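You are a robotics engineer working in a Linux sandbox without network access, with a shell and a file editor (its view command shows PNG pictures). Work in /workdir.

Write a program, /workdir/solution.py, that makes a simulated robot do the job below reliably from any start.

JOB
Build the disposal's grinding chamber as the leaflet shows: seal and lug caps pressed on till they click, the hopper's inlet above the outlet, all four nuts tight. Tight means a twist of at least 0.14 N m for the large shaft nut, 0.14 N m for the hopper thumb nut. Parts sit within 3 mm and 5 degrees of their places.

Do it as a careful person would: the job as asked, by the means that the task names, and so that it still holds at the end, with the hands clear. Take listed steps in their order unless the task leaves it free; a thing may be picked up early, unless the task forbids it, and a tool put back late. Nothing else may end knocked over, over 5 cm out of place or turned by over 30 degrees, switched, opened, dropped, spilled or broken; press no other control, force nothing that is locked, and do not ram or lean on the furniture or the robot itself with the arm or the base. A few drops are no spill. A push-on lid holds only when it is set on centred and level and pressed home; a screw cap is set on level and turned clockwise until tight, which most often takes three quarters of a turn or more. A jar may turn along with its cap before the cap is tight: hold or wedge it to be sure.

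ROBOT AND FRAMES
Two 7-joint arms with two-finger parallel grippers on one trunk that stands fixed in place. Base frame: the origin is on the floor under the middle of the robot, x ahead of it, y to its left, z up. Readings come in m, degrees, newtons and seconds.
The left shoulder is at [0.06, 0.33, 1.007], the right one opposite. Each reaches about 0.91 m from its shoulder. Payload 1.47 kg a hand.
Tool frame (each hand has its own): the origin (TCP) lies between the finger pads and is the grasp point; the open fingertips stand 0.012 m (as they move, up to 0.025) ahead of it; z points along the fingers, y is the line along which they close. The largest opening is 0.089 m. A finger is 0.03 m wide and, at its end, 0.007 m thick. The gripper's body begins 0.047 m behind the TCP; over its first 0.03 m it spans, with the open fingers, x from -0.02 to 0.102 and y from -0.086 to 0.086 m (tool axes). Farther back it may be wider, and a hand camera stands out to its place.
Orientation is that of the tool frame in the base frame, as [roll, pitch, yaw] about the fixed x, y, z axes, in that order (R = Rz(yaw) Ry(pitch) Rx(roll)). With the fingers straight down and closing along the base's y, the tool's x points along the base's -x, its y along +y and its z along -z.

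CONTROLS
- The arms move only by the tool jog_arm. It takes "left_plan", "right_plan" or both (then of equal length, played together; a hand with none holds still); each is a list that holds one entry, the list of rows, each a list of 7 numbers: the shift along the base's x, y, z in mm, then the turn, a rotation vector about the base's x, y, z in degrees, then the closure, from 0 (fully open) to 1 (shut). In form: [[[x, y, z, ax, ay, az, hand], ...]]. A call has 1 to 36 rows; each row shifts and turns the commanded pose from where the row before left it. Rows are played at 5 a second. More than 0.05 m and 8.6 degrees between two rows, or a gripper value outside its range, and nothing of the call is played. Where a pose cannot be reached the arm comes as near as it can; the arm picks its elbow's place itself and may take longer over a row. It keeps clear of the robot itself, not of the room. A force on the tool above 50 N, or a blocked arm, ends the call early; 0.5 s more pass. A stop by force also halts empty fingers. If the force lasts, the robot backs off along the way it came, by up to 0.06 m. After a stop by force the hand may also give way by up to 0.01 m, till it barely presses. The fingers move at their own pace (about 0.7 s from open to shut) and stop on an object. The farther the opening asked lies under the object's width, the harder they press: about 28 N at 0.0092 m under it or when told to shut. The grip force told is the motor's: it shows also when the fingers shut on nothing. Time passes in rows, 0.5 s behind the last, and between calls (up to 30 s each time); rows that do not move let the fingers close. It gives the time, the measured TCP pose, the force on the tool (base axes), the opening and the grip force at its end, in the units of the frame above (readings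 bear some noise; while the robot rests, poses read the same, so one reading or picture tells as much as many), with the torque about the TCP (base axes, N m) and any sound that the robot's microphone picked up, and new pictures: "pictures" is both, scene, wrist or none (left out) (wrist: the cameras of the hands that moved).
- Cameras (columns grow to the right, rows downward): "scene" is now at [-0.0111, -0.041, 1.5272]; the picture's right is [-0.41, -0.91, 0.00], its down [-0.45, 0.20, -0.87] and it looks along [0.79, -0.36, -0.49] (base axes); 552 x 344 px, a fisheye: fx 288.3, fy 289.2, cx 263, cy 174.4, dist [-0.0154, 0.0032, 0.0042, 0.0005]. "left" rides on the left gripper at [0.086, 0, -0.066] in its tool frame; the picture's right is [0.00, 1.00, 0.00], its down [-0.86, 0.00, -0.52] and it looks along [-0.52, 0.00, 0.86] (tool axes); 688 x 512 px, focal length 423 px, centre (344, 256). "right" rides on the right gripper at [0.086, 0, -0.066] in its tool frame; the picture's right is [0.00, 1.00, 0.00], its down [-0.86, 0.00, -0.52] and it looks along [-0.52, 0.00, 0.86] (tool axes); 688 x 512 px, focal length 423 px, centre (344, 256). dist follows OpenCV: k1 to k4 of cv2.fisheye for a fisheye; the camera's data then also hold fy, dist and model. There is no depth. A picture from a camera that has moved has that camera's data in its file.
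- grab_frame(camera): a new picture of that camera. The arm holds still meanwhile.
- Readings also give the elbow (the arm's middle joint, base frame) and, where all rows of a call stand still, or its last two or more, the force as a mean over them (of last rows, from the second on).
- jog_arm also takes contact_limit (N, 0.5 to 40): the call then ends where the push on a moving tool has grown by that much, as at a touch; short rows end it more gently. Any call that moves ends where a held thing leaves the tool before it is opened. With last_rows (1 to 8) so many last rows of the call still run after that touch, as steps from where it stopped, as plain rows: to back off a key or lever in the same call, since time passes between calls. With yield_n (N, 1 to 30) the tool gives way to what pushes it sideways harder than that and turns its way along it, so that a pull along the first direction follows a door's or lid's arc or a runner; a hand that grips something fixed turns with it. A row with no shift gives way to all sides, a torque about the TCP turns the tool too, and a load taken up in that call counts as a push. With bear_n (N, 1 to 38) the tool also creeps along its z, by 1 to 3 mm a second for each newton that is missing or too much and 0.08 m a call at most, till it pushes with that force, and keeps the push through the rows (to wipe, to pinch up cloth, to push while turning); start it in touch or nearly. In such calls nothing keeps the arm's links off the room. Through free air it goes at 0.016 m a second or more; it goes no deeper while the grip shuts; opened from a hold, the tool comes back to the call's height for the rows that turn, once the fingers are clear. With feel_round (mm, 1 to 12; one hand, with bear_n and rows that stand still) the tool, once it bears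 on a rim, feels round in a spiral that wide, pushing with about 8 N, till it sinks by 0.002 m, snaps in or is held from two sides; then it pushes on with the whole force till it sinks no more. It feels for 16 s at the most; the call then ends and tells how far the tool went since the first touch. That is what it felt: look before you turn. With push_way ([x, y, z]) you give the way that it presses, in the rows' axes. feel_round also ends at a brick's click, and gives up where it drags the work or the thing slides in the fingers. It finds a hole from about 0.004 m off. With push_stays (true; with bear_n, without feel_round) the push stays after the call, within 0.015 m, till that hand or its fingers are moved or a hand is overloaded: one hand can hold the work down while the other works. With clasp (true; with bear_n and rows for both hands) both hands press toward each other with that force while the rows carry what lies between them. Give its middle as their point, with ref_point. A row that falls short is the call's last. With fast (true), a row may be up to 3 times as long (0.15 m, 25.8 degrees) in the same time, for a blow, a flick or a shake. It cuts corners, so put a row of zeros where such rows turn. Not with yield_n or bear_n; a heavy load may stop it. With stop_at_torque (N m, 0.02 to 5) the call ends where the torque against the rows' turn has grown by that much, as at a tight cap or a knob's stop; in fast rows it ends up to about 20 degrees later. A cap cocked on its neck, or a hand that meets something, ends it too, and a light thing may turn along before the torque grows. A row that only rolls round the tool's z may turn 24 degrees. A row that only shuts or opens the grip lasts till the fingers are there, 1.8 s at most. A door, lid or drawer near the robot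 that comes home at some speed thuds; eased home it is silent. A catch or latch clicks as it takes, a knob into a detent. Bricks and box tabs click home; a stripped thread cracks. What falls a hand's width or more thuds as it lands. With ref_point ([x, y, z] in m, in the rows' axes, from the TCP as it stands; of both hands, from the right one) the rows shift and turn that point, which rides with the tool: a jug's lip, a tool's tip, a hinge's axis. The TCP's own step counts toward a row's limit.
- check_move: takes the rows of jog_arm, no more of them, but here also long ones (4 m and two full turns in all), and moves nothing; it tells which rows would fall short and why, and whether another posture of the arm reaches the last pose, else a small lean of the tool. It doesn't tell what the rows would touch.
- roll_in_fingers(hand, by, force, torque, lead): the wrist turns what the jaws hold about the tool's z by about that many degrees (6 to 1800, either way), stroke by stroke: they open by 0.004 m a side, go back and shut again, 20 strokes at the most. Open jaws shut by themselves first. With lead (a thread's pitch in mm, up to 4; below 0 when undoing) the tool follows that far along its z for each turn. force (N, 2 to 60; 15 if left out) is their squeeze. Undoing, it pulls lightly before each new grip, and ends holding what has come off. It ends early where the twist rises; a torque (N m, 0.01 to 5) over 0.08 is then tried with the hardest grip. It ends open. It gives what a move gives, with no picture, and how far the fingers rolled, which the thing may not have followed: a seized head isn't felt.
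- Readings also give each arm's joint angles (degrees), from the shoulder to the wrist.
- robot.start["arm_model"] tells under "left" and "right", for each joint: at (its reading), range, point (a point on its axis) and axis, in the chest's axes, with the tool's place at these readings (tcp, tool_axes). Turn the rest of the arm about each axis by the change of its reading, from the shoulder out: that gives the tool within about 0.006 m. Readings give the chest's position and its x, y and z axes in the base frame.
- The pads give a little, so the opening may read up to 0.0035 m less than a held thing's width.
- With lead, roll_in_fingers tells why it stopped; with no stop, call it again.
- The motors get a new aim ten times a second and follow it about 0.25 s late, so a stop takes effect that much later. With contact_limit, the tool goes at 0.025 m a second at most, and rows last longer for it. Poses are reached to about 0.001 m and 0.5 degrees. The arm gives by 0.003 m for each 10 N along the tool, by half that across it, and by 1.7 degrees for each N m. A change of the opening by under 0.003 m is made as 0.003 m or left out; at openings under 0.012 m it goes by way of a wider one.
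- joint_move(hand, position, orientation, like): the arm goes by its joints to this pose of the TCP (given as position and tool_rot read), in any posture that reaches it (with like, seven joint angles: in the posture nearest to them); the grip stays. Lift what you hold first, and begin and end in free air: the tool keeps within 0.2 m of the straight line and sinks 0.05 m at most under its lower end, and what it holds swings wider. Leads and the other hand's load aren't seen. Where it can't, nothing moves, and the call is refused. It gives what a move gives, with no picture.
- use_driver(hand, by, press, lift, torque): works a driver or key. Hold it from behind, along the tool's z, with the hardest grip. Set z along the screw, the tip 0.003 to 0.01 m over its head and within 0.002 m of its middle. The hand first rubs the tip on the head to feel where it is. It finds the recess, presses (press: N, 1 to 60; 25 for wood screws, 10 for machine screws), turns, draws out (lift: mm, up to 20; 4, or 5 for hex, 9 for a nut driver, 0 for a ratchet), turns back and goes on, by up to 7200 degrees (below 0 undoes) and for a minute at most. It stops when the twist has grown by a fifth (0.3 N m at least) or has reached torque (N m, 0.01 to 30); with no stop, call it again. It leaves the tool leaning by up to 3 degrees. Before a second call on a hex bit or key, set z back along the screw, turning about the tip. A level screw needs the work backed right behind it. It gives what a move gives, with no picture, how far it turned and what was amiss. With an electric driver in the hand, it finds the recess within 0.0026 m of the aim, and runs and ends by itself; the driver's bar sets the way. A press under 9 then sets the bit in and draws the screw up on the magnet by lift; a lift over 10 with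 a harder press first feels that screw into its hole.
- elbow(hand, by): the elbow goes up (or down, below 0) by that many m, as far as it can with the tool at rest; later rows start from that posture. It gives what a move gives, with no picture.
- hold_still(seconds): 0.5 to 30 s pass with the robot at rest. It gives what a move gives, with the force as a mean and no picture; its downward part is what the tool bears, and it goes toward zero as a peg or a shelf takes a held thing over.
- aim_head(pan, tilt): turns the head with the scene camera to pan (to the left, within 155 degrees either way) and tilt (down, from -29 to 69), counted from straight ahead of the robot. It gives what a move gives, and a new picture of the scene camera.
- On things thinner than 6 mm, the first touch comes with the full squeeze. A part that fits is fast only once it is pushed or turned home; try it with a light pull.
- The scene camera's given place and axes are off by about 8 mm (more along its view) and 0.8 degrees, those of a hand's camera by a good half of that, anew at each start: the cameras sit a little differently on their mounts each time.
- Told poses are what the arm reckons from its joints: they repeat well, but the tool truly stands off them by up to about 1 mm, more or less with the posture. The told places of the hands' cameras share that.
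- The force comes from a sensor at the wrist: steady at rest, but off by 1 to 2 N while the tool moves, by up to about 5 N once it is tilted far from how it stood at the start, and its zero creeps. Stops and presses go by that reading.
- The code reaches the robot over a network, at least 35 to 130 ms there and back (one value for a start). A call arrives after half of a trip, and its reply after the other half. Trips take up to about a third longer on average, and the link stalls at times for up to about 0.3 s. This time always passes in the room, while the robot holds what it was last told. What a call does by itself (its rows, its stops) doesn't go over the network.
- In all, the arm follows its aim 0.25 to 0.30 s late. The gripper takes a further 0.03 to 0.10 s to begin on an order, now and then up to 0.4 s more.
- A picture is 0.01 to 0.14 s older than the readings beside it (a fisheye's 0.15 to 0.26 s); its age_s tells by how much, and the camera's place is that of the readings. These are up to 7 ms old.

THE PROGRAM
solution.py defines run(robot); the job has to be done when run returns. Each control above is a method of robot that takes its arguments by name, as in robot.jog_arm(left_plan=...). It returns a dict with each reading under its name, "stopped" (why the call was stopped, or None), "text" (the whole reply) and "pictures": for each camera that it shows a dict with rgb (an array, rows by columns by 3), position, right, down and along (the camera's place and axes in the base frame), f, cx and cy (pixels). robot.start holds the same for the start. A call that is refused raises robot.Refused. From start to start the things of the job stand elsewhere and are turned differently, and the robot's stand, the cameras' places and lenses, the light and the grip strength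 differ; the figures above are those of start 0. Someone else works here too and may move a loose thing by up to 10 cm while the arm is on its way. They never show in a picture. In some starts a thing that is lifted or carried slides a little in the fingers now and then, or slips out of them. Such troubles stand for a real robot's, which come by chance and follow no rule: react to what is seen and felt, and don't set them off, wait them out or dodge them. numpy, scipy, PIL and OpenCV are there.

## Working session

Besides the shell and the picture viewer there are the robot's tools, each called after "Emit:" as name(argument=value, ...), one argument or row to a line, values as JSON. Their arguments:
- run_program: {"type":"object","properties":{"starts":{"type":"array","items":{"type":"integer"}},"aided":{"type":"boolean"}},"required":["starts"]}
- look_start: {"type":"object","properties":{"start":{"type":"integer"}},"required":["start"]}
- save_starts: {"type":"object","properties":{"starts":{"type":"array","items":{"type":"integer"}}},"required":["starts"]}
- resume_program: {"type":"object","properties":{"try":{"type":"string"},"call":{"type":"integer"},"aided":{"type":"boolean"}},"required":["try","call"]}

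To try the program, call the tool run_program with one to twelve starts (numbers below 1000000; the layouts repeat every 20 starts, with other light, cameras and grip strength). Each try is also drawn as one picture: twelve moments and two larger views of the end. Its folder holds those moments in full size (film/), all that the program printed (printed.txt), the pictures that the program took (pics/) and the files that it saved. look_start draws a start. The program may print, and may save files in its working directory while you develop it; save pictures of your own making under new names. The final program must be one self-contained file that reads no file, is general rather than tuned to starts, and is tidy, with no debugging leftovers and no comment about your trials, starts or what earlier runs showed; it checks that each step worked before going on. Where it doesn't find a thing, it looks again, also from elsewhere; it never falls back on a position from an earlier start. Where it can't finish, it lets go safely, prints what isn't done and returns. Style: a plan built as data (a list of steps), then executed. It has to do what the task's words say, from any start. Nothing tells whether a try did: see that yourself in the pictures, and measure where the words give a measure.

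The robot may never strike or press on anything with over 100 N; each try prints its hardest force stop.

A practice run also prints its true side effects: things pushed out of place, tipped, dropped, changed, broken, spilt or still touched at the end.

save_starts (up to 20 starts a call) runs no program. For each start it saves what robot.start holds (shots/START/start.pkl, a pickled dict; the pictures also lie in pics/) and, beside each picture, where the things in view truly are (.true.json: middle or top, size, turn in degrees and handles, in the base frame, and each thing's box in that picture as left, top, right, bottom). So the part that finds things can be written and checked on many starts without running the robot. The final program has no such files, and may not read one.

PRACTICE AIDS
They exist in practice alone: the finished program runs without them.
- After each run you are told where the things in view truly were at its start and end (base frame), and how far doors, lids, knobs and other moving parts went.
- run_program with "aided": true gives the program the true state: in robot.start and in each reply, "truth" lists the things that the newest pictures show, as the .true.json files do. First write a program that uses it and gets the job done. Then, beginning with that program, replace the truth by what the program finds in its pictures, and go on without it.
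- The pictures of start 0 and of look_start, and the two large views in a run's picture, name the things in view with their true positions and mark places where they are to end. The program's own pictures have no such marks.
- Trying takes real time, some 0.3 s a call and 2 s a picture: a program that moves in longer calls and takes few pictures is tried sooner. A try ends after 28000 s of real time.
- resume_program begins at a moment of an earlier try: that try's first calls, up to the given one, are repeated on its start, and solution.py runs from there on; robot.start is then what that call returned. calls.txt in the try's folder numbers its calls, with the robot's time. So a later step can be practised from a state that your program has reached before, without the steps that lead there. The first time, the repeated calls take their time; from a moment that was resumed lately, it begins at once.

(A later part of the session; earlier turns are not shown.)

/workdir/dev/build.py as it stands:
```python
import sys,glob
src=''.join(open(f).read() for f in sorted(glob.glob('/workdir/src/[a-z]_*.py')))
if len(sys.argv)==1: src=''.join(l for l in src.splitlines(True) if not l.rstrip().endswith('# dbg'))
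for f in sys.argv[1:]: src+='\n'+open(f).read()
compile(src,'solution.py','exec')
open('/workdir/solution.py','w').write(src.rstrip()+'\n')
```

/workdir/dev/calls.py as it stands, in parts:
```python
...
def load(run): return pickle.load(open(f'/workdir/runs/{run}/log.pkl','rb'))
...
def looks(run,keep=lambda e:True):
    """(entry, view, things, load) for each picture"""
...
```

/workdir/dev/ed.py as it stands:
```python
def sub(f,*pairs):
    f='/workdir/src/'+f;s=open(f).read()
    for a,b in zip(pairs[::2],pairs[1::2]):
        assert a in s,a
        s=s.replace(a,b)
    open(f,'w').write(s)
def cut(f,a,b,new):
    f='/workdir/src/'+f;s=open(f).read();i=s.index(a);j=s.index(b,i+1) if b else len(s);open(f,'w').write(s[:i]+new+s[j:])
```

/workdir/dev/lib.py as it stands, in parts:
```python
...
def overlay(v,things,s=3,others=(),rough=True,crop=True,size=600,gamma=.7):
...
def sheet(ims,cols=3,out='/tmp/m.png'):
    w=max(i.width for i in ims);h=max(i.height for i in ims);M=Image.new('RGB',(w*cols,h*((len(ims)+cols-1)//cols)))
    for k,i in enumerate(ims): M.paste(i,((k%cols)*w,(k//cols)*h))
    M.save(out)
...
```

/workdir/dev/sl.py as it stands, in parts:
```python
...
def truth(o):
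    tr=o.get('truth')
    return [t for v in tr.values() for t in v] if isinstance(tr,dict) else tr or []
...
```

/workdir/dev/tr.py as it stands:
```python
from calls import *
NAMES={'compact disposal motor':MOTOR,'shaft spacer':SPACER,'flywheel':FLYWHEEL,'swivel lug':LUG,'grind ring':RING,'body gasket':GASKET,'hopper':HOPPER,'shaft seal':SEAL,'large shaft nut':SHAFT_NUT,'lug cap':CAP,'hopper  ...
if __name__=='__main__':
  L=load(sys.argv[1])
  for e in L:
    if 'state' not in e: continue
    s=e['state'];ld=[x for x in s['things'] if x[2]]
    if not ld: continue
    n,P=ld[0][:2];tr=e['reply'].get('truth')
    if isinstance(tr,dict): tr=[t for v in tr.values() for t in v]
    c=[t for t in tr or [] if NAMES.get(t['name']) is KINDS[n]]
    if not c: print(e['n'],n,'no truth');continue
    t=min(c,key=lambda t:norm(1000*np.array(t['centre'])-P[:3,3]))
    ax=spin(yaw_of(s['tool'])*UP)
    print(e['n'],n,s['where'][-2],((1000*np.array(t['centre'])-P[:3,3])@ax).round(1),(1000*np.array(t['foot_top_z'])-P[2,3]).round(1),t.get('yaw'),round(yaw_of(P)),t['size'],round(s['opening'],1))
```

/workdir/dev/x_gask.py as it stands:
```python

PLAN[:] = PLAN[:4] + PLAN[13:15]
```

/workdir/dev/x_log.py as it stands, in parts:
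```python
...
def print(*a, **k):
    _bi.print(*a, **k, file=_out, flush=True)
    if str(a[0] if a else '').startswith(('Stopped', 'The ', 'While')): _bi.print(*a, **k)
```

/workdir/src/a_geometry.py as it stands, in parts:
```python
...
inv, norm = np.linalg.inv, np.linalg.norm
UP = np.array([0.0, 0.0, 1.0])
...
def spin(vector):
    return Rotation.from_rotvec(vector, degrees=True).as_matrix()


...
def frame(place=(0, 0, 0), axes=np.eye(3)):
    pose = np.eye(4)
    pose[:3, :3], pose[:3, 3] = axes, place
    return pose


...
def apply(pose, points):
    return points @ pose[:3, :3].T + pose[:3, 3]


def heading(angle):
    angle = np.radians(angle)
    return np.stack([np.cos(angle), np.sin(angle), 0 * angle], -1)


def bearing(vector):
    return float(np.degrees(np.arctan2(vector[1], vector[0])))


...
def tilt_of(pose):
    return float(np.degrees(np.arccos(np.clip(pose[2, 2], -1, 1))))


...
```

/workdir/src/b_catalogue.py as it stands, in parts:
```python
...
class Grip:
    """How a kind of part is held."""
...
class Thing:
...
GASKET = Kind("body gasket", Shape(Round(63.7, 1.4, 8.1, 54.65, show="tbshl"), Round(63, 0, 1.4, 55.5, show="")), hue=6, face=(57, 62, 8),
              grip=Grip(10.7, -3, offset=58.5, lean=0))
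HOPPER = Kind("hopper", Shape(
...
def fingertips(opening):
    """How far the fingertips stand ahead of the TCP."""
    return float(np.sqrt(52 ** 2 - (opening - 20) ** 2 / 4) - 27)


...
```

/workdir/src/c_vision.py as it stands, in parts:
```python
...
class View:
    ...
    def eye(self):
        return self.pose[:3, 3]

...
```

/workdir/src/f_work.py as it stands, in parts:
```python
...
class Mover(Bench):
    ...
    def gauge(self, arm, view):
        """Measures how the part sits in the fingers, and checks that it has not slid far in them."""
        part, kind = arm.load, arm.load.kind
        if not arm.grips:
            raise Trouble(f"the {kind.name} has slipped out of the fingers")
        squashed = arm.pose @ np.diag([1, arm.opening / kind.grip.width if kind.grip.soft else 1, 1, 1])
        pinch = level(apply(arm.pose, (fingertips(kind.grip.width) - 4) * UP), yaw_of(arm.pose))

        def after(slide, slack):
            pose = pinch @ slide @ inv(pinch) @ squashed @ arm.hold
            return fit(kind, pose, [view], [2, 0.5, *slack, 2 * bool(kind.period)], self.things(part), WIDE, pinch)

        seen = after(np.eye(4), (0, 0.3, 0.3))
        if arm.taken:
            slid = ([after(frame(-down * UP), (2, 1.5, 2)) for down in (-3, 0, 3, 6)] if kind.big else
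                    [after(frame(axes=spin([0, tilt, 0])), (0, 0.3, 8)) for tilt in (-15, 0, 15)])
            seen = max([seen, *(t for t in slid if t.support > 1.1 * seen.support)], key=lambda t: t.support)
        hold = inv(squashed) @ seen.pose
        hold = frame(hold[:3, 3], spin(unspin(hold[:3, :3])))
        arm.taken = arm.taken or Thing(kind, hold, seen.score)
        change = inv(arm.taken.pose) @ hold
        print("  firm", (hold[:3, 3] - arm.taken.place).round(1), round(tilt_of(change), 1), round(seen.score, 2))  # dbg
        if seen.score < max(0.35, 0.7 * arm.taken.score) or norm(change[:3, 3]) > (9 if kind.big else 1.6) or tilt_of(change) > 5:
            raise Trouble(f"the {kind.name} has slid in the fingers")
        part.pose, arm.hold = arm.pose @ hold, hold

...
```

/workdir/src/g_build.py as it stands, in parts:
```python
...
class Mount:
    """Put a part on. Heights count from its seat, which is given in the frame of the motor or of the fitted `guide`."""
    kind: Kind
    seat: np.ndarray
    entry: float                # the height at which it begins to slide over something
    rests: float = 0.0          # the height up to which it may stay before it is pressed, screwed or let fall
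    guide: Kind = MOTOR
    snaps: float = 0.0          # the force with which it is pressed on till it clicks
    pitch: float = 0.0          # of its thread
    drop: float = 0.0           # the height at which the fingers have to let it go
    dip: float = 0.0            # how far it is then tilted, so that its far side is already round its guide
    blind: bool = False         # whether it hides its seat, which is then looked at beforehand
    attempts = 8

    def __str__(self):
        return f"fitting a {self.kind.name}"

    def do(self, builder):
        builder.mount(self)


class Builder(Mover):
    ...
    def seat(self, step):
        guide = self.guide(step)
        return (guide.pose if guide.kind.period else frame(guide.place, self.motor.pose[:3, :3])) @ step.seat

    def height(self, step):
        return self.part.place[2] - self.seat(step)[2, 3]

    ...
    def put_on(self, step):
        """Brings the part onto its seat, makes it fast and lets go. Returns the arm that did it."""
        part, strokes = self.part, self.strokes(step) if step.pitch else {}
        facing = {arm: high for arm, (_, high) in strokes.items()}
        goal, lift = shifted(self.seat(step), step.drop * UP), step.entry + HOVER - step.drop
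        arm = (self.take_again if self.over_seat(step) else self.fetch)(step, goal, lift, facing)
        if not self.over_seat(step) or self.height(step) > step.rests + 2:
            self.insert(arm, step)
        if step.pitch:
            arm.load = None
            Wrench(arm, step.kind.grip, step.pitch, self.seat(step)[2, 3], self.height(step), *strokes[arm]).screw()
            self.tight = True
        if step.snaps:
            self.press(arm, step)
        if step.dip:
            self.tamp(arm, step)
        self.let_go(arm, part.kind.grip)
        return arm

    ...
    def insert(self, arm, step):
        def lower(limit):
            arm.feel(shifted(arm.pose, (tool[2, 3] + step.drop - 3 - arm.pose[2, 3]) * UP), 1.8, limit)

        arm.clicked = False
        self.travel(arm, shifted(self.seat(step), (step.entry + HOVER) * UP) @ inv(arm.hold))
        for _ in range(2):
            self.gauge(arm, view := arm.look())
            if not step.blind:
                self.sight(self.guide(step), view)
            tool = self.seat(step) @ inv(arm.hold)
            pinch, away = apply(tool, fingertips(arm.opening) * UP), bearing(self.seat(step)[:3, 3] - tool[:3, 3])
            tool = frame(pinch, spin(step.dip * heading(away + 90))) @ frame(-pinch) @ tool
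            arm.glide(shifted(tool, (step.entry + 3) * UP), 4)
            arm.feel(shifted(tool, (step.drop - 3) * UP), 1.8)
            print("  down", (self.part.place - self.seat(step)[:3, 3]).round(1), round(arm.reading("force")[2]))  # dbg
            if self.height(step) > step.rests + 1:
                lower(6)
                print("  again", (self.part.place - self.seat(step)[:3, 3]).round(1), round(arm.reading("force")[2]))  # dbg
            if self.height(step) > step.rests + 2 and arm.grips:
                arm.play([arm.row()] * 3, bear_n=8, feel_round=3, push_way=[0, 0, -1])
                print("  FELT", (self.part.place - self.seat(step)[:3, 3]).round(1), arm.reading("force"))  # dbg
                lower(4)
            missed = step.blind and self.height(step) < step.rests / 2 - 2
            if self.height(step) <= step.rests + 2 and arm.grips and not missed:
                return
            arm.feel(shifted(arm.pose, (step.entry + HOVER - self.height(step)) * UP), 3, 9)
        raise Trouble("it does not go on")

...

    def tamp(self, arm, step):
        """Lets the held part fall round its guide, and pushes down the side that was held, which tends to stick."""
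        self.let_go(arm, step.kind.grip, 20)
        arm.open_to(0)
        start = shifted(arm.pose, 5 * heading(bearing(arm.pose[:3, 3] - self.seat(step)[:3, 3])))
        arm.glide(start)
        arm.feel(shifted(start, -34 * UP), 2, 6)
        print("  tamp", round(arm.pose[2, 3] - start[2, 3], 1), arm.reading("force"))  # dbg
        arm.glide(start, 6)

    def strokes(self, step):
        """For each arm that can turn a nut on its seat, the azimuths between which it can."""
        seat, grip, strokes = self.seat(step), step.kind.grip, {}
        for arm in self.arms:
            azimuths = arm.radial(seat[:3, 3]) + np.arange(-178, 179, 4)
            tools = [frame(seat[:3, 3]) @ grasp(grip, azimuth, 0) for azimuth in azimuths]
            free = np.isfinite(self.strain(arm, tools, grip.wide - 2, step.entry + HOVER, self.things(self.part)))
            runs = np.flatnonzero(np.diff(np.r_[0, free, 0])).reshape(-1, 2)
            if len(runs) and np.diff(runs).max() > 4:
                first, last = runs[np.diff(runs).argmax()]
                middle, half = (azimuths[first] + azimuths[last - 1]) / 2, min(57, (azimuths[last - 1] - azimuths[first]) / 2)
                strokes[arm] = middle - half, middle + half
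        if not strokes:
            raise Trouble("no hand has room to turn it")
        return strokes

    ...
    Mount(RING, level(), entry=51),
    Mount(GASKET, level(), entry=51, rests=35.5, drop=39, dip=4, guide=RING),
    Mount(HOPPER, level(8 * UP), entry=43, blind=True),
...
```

View /tmp/m.png

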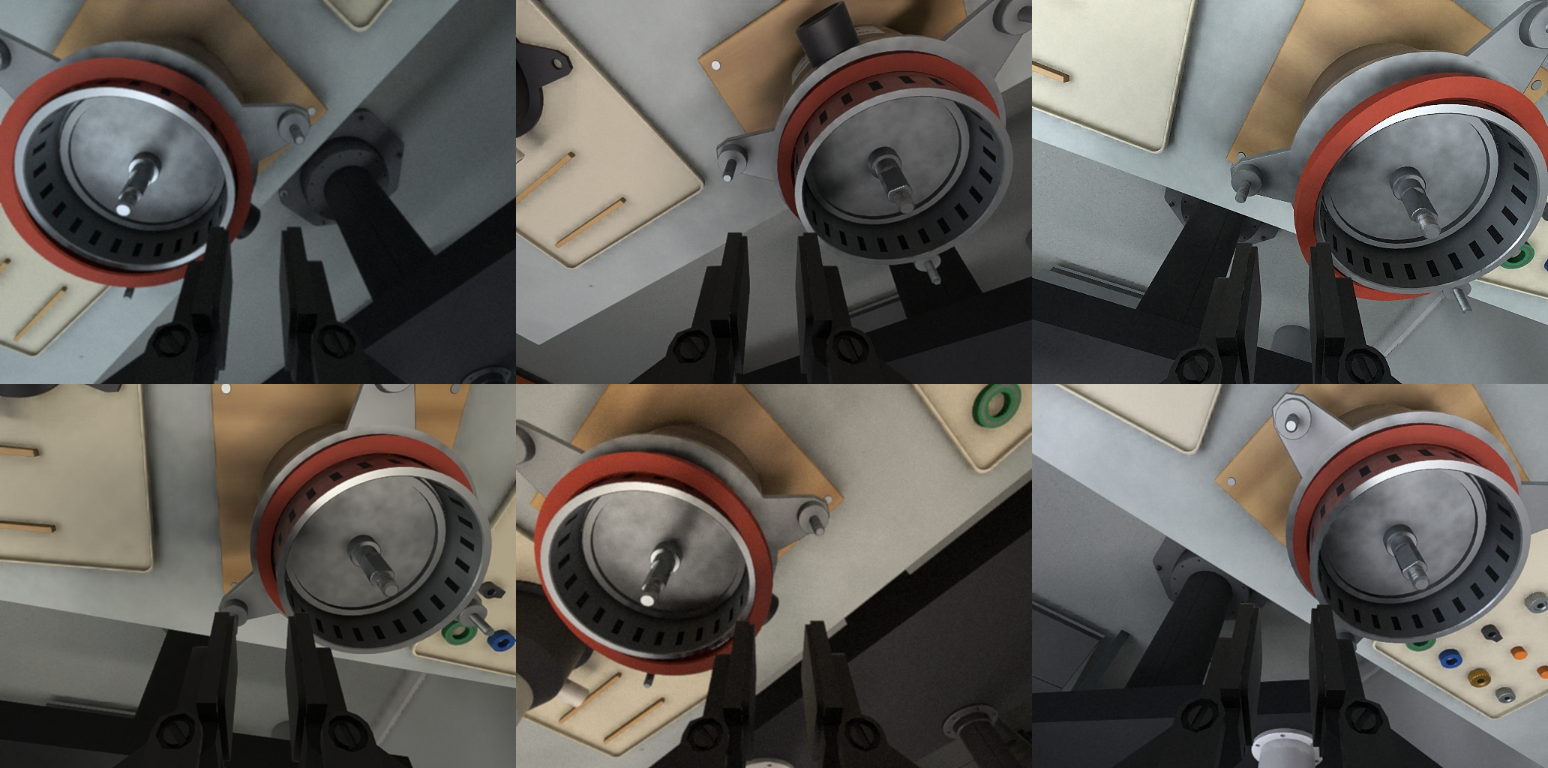

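```bash
cd /workdir/dev; cat > gt.py <<'E'
from sl import *
for r in sorted(glob.glob('/workdir/runs/%s_*/log.pkl'%sys.argv[1])):
    run=r.split('/')[-2];L=load(run);out=[]
    for e in L:
        if 'state' not in e: continue
        s=e['state'];ld=[x for x in s['things'] if x[2] and x[0]=='body gasket']
        c=[t for t in truth(e['reply']) if 'gasket' in t['name']]
        if ld and c:
            t=c[0];p=apply(inv(s['tool']),1000*np.array(t['centre']))
            out.append(f"{s['where'][-2][:3]}{p.round(1).tolist()} h{1000*np.diff(t['foot_top_z'])[0]:.0f} t{t.get('tilt')} w{s['opening']:.1f}")
    print(run,*out,sep=' | ')
E
python3 gt.py '03[01]'
```

```text
030_start40 | fet[0.2, 60.1, 17.2] h8 t0 w10.8 | fet[0.2, 58.9, 17.5] h8 t0 w10.8 | put[-0.2, 59.3, 16.5] h9 t1 w10.8
030_start43 | fet[-0.3, -57.7, 18.0] h8 t0 w10.4 | fet[-0.2, -57.7, 17.9] h8 t0 w10.4 | put[0.1, -58.2, 18.1] h10 t1 w10.4
030_start45 | fet[-0.5, 58.0, 18.4] h8 t0 w10.8 | fet[0.1, 58.3, 18.4] h8 t0 w10.4 | put[0.2, 57.2, 29.1] h28 t9 w11.6 | fet[-0.2, -58.2, 17.4] h8 t0 w10.8 | fet[0.2, -58.3, 17.0] h8 t0 w10.8 | put[0.1, -58.1, 17.2] h15 t2 w10.8
030_start57 | fet[0.8, 58.7, 18.7] h8 t0 w10.8 | fet[0.2, 58.0, 18.6] h8 t0 w10.8 | put[0.2, 58.9, 18.2] h8 t0 w10.8
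030_start58 | fet[-0.1, 57.5, 16.3] h8 t0 w10.8 | fet[-0.2, 58.4, 16.1] h8 t0 w10.8 | put[-0.8, 58.0, 16.2] h13 t2 w10.8
030_start59 | fet[0.8, 58.0, 18.0] h8 t0 w10.2 | fet[1.2, 58.0, 18.4] h9 t0 w10.2 | put[1.5, 57.6, 18.0] h9 t0 w10.2
031_start40 | fet[0.1, 59.3, 17.4] h8 t0 w10.8 | fet[0.2, 59.5, 17.0] h8 t0 w10.8 | put[-0.5, 59.2, 17.1] h10 t0 w10.8
031_start43 | fet[-0.4, -58.1, 19.0] h8 t0 w10.4 | fet[0.2, -58.4, 19.0] h8 t0 w10.4 | put[0.6, -57.7, 18.6] h10 t1 w10.4
031_start46 | fet[-0.3, 58.4, 15.4] h8 t0 w10.8 | fet[0.1, 58.7, 15.7] h8 t0 w10.8 | put[-1.0, 59.2, 15.8] h17 t3 w10.8
031_start48 | fet[-0.4, -58.0, 18.2] h8 t0 w10.6 | fet[-0.9, -58.8, 18.2] h8 t0 w10.6 | put[-1.2, -58.8, 18.5] h8 t0 w10.6
031_start57 | fet[1.0, 58.4, 18.4] h8 t0 w10.8 | fet[0.6, 57.5, 34.2] h39 t14 w12.1 | fet[0.2, 58.0, 18.4] h8 t0 w10.8 | fet[-0.1, 58.5, 18.0] h8 t0 w10.8 | put[0.2, 58.8, 17.9] h17 t3 w10.8
031_start59 | fet[0.4, 57.3, 17.6] h8 t0 w10.2 | fet[0.5, 57.3, 17.2] h9 t0 w10.2 | put[1.0, 56.3, 29.2] h32 t10 w11.5
```

```bash
cd /workdir/dev; python3 build.py; sed -n 15,33p lib.py; cat > gf.py <<'E'
from sl import *
ims=[]
for run,k in (('031_start46',1),('030_start58',1),('031_start57',3)):
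    ls=looks(run,lambda e:any(x[2] and x[0]=='body gasket' for x in e['state']['things']))
    for j in (k,k+1):
        e,v,T,ld=ls[j]
        if j==k: ims.append(overlay(v,[ld],s=2,size=760))
        else:
            e0,v0,T0,ld0=ls[k]
            ims.append(overlay(v0,[Thing(GASKET,e0['state']['tool']@e['state']['hold'])],s=2,size=760))
sheet(ims,2)
E
python3 gf.py
```

```text
def mnt(c): return frame(c[:3],spin(c[3:]))
R1=mnt([2.36,.5,6.1,-.32,.03,-.12]);L1=mnt([4.6,1.9,-3.5,-.22,-.46,.28])
def overlay(v,things,s=3,others=(),rough=True,crop=True,size=600,gamma=.7):
    im=cv2.resize(((v.rgb/255.)**gamma*255).astype(np.uint8),None,fx=s,fy=s,interpolation=cv2.INTER_CUBIC);U=[]
    for t in things:
        P,W=t.shape.edges(apply(inv(t.pose),v.eye),rough);P=apply(t.pose,P);W=W@t.pose[:3,:3].T;k=v.shows(P,[o for o in (*others,*things) if o is not t])
        if not k.any(): continue
        n,f,c=v.nearest_edges(P[k],W[k],1);uv=v.project(P[k]);U.append(uv)
        for p,o,w in zip(uv,norm(f-uv,axis=1),c): cv2.circle(im,tuple(np.round(((p+.5)*s-.5)*16).astype(int)),18,(0,255,0) if o<.8 and w>.4 else (255,0,255),-1,cv2.LINE_AA,4)
    im=Image.fromarray(im)
    if crop and U:
        uv=np.concatenate(U);c=(uv.max(0)+uv.min(0))/2*s;h=(uv.max(0)-uv.min(0)).max()*s/2+8*s
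        im=im.crop((c[0]-h,c[1]-h,c[0]+h,c[1]+h)).resize((size,size),Image.LANCZOS)
    else: im=im.resize((size,int(size*im.height/im.width)),Image.LANCZOS)
    ImageDraw.Draw(im).text((3,3),'/'.join(getattr(v,'name','').split('/')[-3::2]),fill=(255,255,0));return im
def sheet(ims,cols=3,out='/tmp/m.png'):
    w=max(i.width for i in ims);h=max(i.height for i in ims);M=Image.new('RGB',(w*cols,h*((len(ims)+cols-1)//cols)))
    for k,i in enumerate(ims): M.paste(i,((k%cols)*w,(k//cols)*h))
    M.save(out)
```

View /tmp/m.png

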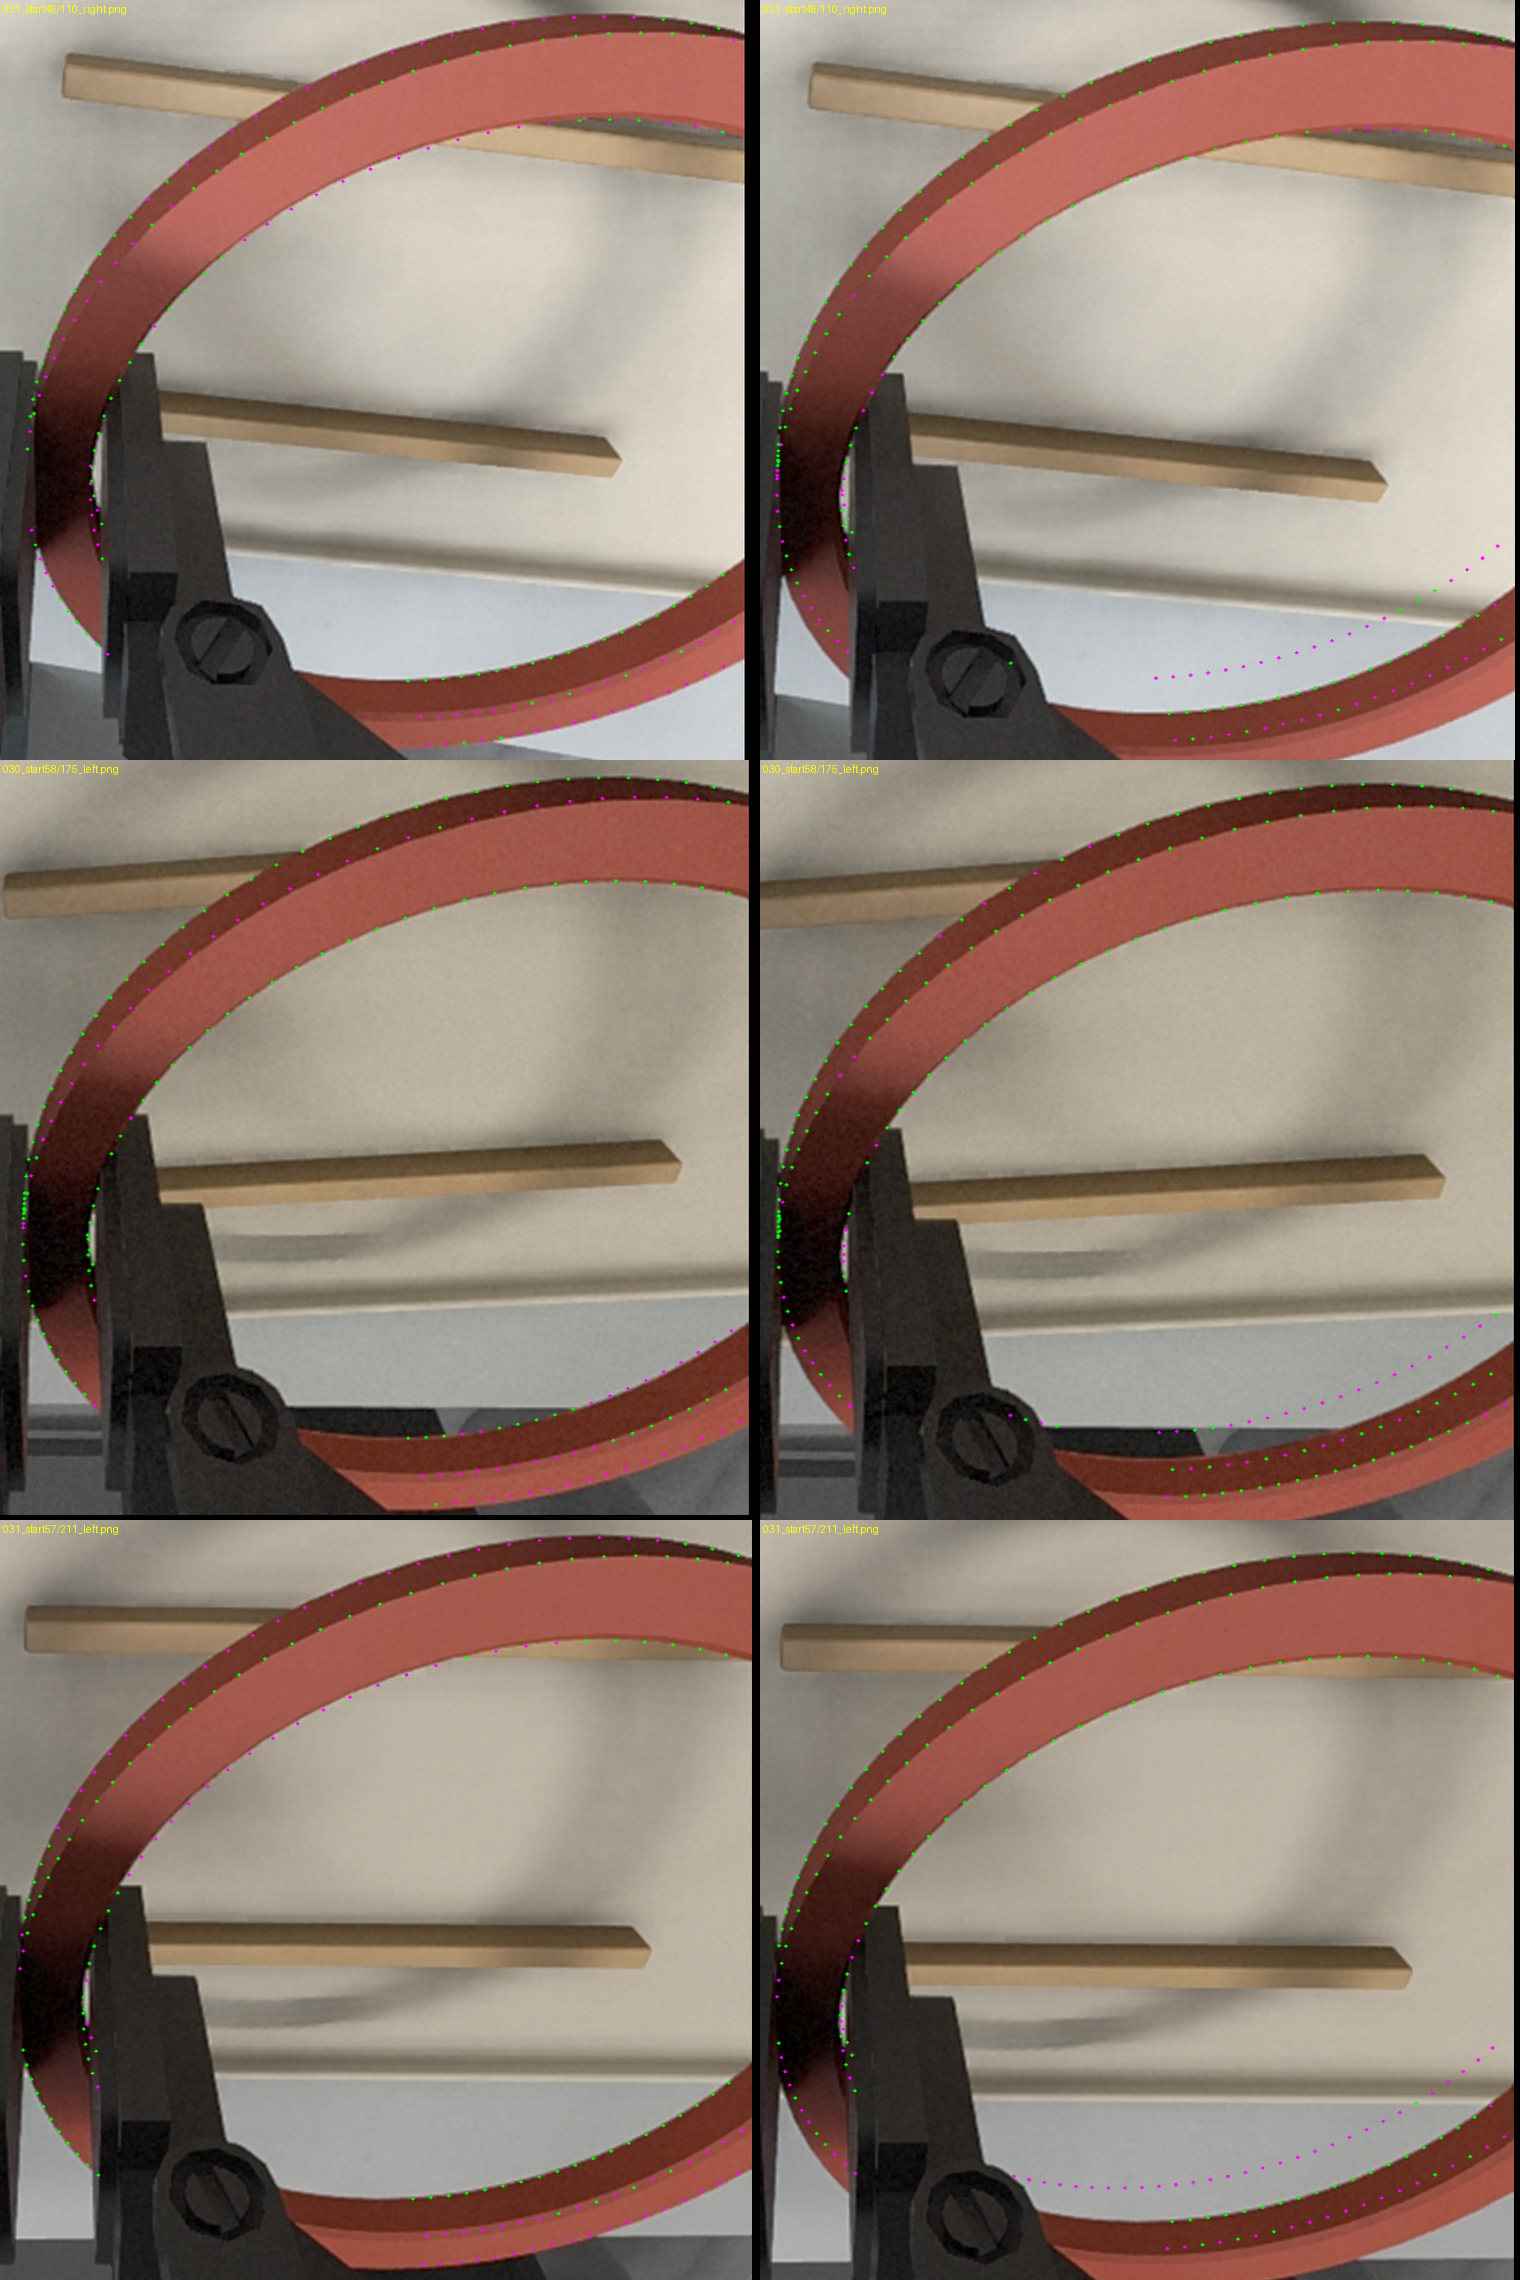

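```bash
cd /workdir/dev; cat gdata.py g5.py
```

```text
from sl import *
D=[]
for r in sorted(glob.glob('/workdir/runs/02[358]_*/log.pkl')):
    run=r.split('/')[-2];L=load(run);files=sorted(glob.glob(f'/workdir/runs/{run}/pics/*_[lr]*.png'))[2:];seq=None
    for e,f in zip([e for e in L if 'state' in e],files):
        s=e['state'];ld=[x for x in s['things'] if x[2]]
        if not ld or s['where'][-1] not in('pick','insert'): seq=None;continue
        n,P=ld[0][:2];c=[t for t in truth(e['reply']) if NAMES.get(t['name']) is KINDS[n]]
        if not c or s['opening']<2: continue
        t=min(c,key=lambda t:norm(1000*np.array(t['centre'])-P[:3,3]));p=apply(inv(s['tool']),1000*np.array(t['centre']))
        if seq is None: seq=[];D.append((run,n,seq))
        seq.append(dict(n=e['n'],f=f,s=s,p=p,tilt=t.get('tilt',0)))
pickle.dump(D,open('/tmp/gdata.pkl','wb'));print(len(D))
from sl import *
import lib,collections
D=pickle.load(open('/tmp/gdata.pkl','rb'));R=collections.defaultdict(list);msg=[]
lib.print=lambda *a,**k:msg.append(a)
class A: grips=True
class M(Mover):
    def __init__(s): pass
    def things(s,*b): return s.oth
m=M()
for run,n,seq in D:
    k=KINDS[n]
    if n.split()[-1] not in sys.argv[1:]: continue
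    a=A();a.taken=None;a.hold=seq[0]['s']['hold']
    for x in seq[:3]:
        s=x['s'];v=view(x['f'],s['mount']);v.hand=Thing(hand_kind(round(s['opening'])),s['tool'])
        a.pose,a.opening=s['tool'],s['opening'];a.load=Thing(k,a.pose@a.hold);m.oth=[Thing(KINDS[q],p) for q,p,l,_ in s['things'] if not l]
        try: m.gauge(a,v);al=False
        except Trouble: al=True
        d=x['p']-seq[0]['p'];f=msg[-1];R[n].append([*f[1],f[2],f[3]])
        if al or norm(d)>2.5 or x['tilt']>3 or norm(f[1])>1.8 or f[2]>2: print('   ',run,x['n'],n,d.round(),x['tilt'],'|',*f[1:],'ALARM'*al)
        if al: break
for n,x in R.items(): x=np.array(x);print(n,len(x),x.mean(0).round(2),x.std(0).round(2),np.sort(x[:,4])[:4])
```

```bash
cd /workdir/dev; sed -i "s/02\[358\]_\*/0[23][01358]_*/; s/for r in sorted(glob.glob(\(.*\))):/for r in [r for r in sorted(glob.glob(\1)) if r.split('\/')[-2][:3] in ('023','025','028','030','031')]:/" gdata.py; python3 gdata.py; cat > e1.py <<'E'
from ed import *
cut('f_work.py',"        seen = after(np.eye(4), (0, 0.3, 0.3))","            seen = max([seen","""        seen = after((0, 0, 0), 0, (1, 0.7, 0.7) if kind.big else (0, 0.3, 0.3))
        if arm.taken:
            slid = ([after((tilt, 0, 0), down, (2, 2, 2)) for tilt, down in ((0, -3), (0, 3), (0, 6), (-5, 0), (5, 0))] if kind.big else
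                    [after((0, tilt, 0), 0, (0, 0.3, 8)) for tilt in (-15, 0, 15)])
""")
sub('f_work.py',"""        def after(slide, slack):
            pose = pinch @ slide @ inv""","""        def after(turn, down, slack):
            pose = pinch @ frame(-down * UP, spin(turn)) @ inv""")
E
python3 e1.py; python3 build.py x_log.py; (python3 g5.py gasket > /tmp/a.txt &) ; python3 g5.py ring hopper flywheel; sleep 5; cat /tmp/a.txt
```

```text
450
    025_start53 213 flywheel [-2. -0.  5.] 0 | [-1.8  0.2  5.2] 0.1 0.88 
    025_start57 398 grind ring [-0.  0.  3.] 1 | [-0.2  0.9  2.9] 1.2 0.94 
    028_start43 510 hopper [ 2. -0.  3.] 2 | [ 3.5 -0.2  3.5] 2.5 0.73 
    028_start45 378 grind ring [0. 0. 4.] 2 | [0.3 0.8 4. ] 2.2 0.95 
    028_start57 650 hopper [-1.  0.  4.] 1 | [-1.2  1.8  4.3] 1.1 0.86 
    030_start40 188 hopper [-0.  0.  3.] 1 | [0.6 0.2 3.7] 1.2 0.85 
    030_start57 122 grind ring [0. 1. 6.] 3 | [-0.6  2.1  5.4] 2.9 0.94 
    031_start40 122 grind ring [-0.  1.  3.] 1 | [0.7 0.8 3.5] 1.6 0.92 
flywheel 93 [-0.05 -0.06  0.02  0.08  0.89] [0.28 0.21 0.57 0.11 0.04] [0.74 0.78 0.81 0.83]
grind ring 151 [-0.06  0.12  0.45  0.42  0.89] [0.24 0.34 0.69 0.44 0.06] [0.69 0.7  0.74 0.74]
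hopper 128 [ 0.07 -0.02  0.09  0.1   0.82] [0.45 0.34 0.61 0.26 0.04] [0.71 0.71 0.71 0.73]
    023_start0 408 body gasket [-1. -1.  0.] 0 | [-0.1 -0.3  2.1] 1.6 0.76 
    023_start0 413 body gasket [-1.  0.  0.] 0 | [-0.2  1.   2.4] 2.3 0.75 
    023_start1 371 body gasket [-0. -1.  0.] 0 | [-0.3 -0.1  2. ] 1.8 0.69 
    023_start1 376 body gasket [ 1. -1. -0.] 0 | [-0.1 -0.5  2.9] 2.5 0.72 
    023_start10 389 body gasket [ 0. -0. -0.] 0 | [0.5 0.3 4.1] 3.2 0.65 
    023_start5 420 body gasket [1. 0. 3.] 2 | [ 0.3 -0.4  3.3] 2.1 0.71 
    023_start9 390 body gasket [0. 0. 0.] 0 | [-0.3  0.4  3.8] 3.1 0.66 
    023_start9 395 body gasket [ 0. -1. -0.] 0 | [-0.7  0.6  3.8] 3.3 0.69 
    025_start57 461 body gasket [-1.  1.  0.] 0 | [-0.   0.4  3.9] 3.1 0.68 
    028_start40 450 body gasket [ 1. -0.  1.] 0 | [0.8 0.1 4. ] 3.2 0.69 
    028_start43 430 body gasket [-0.  0.  2.] 2 | [-0.1  0.6  2.2] 1.9 0.73 
    028_start44 420 body gasket [-1.  0. -0.] 1 | [-0.1 -0.1  4.1] 3.1 0.71 
    028_start44 425 body gasket [ 0.  1. -0.] 1 | [-0.6 -0.2  4.1] 3.2 0.66 
    028_start47 413 body gasket [-0.  0. -0.] 0 | [-0.3  0.2  3.4] 3.1 0.73 
    028_start47 418 body gasket [-1.  1.  0.] 0 | [-1.1  0.2  4. ] 3.2 0.73 
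    030_start45 132 body gasket [1. 0. 0.] 0 | [-0.2 -0.2  3. ] 2.8 0.76 
    030_start45 137 body gasket [ 1. -1. 11.] 9 | [ 0.  -1.2  7.6] 7.5 0.61 ALARM
    030_start45 170 body gasket [ 0. -0. -0.] 0 | [0.1 0.2 3.3] 3.2 0.71 
    030_start45 175 body gasket [ 0.  0. -0.] 2 | [-0.1  0.6  3.6] 3.2 0.73 
    030_start57 147 body gasket [-1. -1. -0.] 0 | [-0.1 -0.7  3.4] 3.2 0.66 
    030_start57 152 body gasket [-1.  0. -0.] 0 | [-0.3 -0.7  3.1] 3.4 0.67 
    030_start58 147 body gasket [-0.  1. -0.] 0 | [-0.1  0.   2.7] 2.4 0.73 
    030_start58 152 body gasket [-1.  1. -0.] 2 | [-0.2  0.4  3.3] 2.4 0.73 
    031_start46 93 body gasket [0. 0. 0.] 0 | [-0.   0.4  4.5] 2.9 0.72 
    031_start46 98 body gasket [-1.  1.  0.] 3 | [0.1 0.5 4.6] 3.0 0.72 
    031_start57 147 body gasket [-0. -1. 16.] 14 | [ 0.3 -0.3  3.5] 2.0 0.37 ALARM
    031_start57 181 body gasket [-0.  1. -0.] 0 | [ 0.1 -0.1  4.1] 3.1 0.7 
    031_start57 186 body gasket [ 0.  1. -1.] 3 | [-0.3 -0.1  4.1] 3.3 0.67 
    031_start59 147 body gasket [ 0.  0. -0.] 0 | [-0.4 -0.5  4.5] 3.0 0.67 
    031_start59 152 body gasket [ 1. -1. 12.] 10 | [-0.6 -2.3 11.5] 10.5 0.61 ALARM
body gasket 125 [-0.06 -0.02  0.96  0.84  0.69] [0.25 0.34 1.86 1.57 0.07] [0.37 0.52 0.56 0.57]
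```

```bash
cd /workdir/dev; cat > e1.py <<'E'
from ed import *
sub('f_work.py',"t.support > 1.1 * seen.support","t.support > (1.6 if kind.big else 1.1) * seen.support")
cut('g_build.py',"    def tamp(self","    def strokes(self","")
sub('g_build.py',"""        if step.dip:
            self.tamp(arm, step)
""","",
"""    dip: float = 0.0            # how far it is then tilted, so that its far side is already round its guide
""","",
"""            pinch, away = apply(tool, fingertips(arm.opening) * UP), bearing(self.seat(step)[:3, 3] - tool[:3, 3])
            tool = frame(pinch, spin(step.dip * heading(away + 90))) @ frame(-pinch) @ tool
""","",
"rests=35.5, drop=39, dip=4","rests=39, drop=39",
"(tool[2, 3] + step.drop - 3 - arm.pose[2, 3])","(step.drop - 3 - self.height(step))")
sub('b_catalogue.py',"Grip(10.7, -3,","Grip(10.7, -2,")
sub('g_build.py',"rests=39, drop=39","rests=38, drop=38")
E
python3 e1.py; python3 build.py x_log.py; (python3 g5.py gasket > /tmp/a.txt &) ; python3 g5.py ring hopper flywheel; sleep 5; cat /tmp/a.txt
```

```text
    025_start53 213 flywheel [-2. -0.  5.] 0 | [-1.8  0.2  5.2] 0.1 0.88 
    025_start57 398 grind ring [-0.  0.  3.] 1 | [-0.2  0.9  2.9] 1.2 0.94 
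    028_start43 510 hopper [ 2. -0.  3.] 2 | [ 3.5 -0.2  3.5] 2.5 0.73 
    028_start45 378 grind ring [0. 0. 4.] 2 | [0.3 0.8 4. ] 2.2 0.95 
    028_start57 650 hopper [-1.  0.  4.] 1 | [-1.2  1.8  4.3] 1.1 0.86 
    030_start40 188 hopper [-0.  0.  3.] 1 | [0.6 0.2 3.7] 1.2 0.85 
    030_start57 122 grind ring [0. 1. 6.] 3 | [-0.6  2.1  5.4] 2.9 0.94 
    031_start40 122 grind ring [-0.  1.  3.] 1 | [0.7 0.8 3.5] 1.6 0.92 
flywheel 93 [-0.05 -0.06  0.02  0.08  0.89] [0.28 0.21 0.57 0.11 0.04] [0.74 0.78 0.81 0.83]
grind ring 151 [-0.06  0.12  0.45  0.42  0.89] [0.24 0.34 0.69 0.44 0.06] [0.69 0.7  0.74 0.74]
hopper 128 [ 0.07 -0.02  0.09  0.1   0.82] [0.45 0.34 0.61 0.26 0.04] [0.71 0.71 0.71 0.73]
    023_start5 420 body gasket [1. 0. 3.] 2 | [ 0.3 -0.4  3.3] 2.1 0.71 
    028_start43 430 body gasket [-0.  0.  2.] 2 | [-0.1  0.6  2.2] 1.9 0.73 
    030_start45 137 body gasket [ 1. -1. 11.] 9 | [-0.1 -0.5  5.4] 4.7 0.57 
    031_start57 147 body gasket [-0. -1. 16.] 14 | [ 0.3 -0.3  3.5] 2.0 0.37 ALARM
    031_start59 152 body gasket [ 1. -1. 12.] 10 | [-0.6 -1.4  8.8] 7.7 0.51 ALARM
body gasket 125 [-0.05 -0.01  0.2   0.24  0.68] [0.25 0.24 1.04 0.84 0.07] [0.37 0.51 0.52 0.56]
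```

```bash
cd /workdir/dev; cat > e1.py <<'E'
from ed import *
sub('f_work.py',"tilt_of(change) > 5","tilt_of(change) > 4")
E
python3 e1.py; python3 build.py x_gask.py x_log.py
```

```text
(no output)
```

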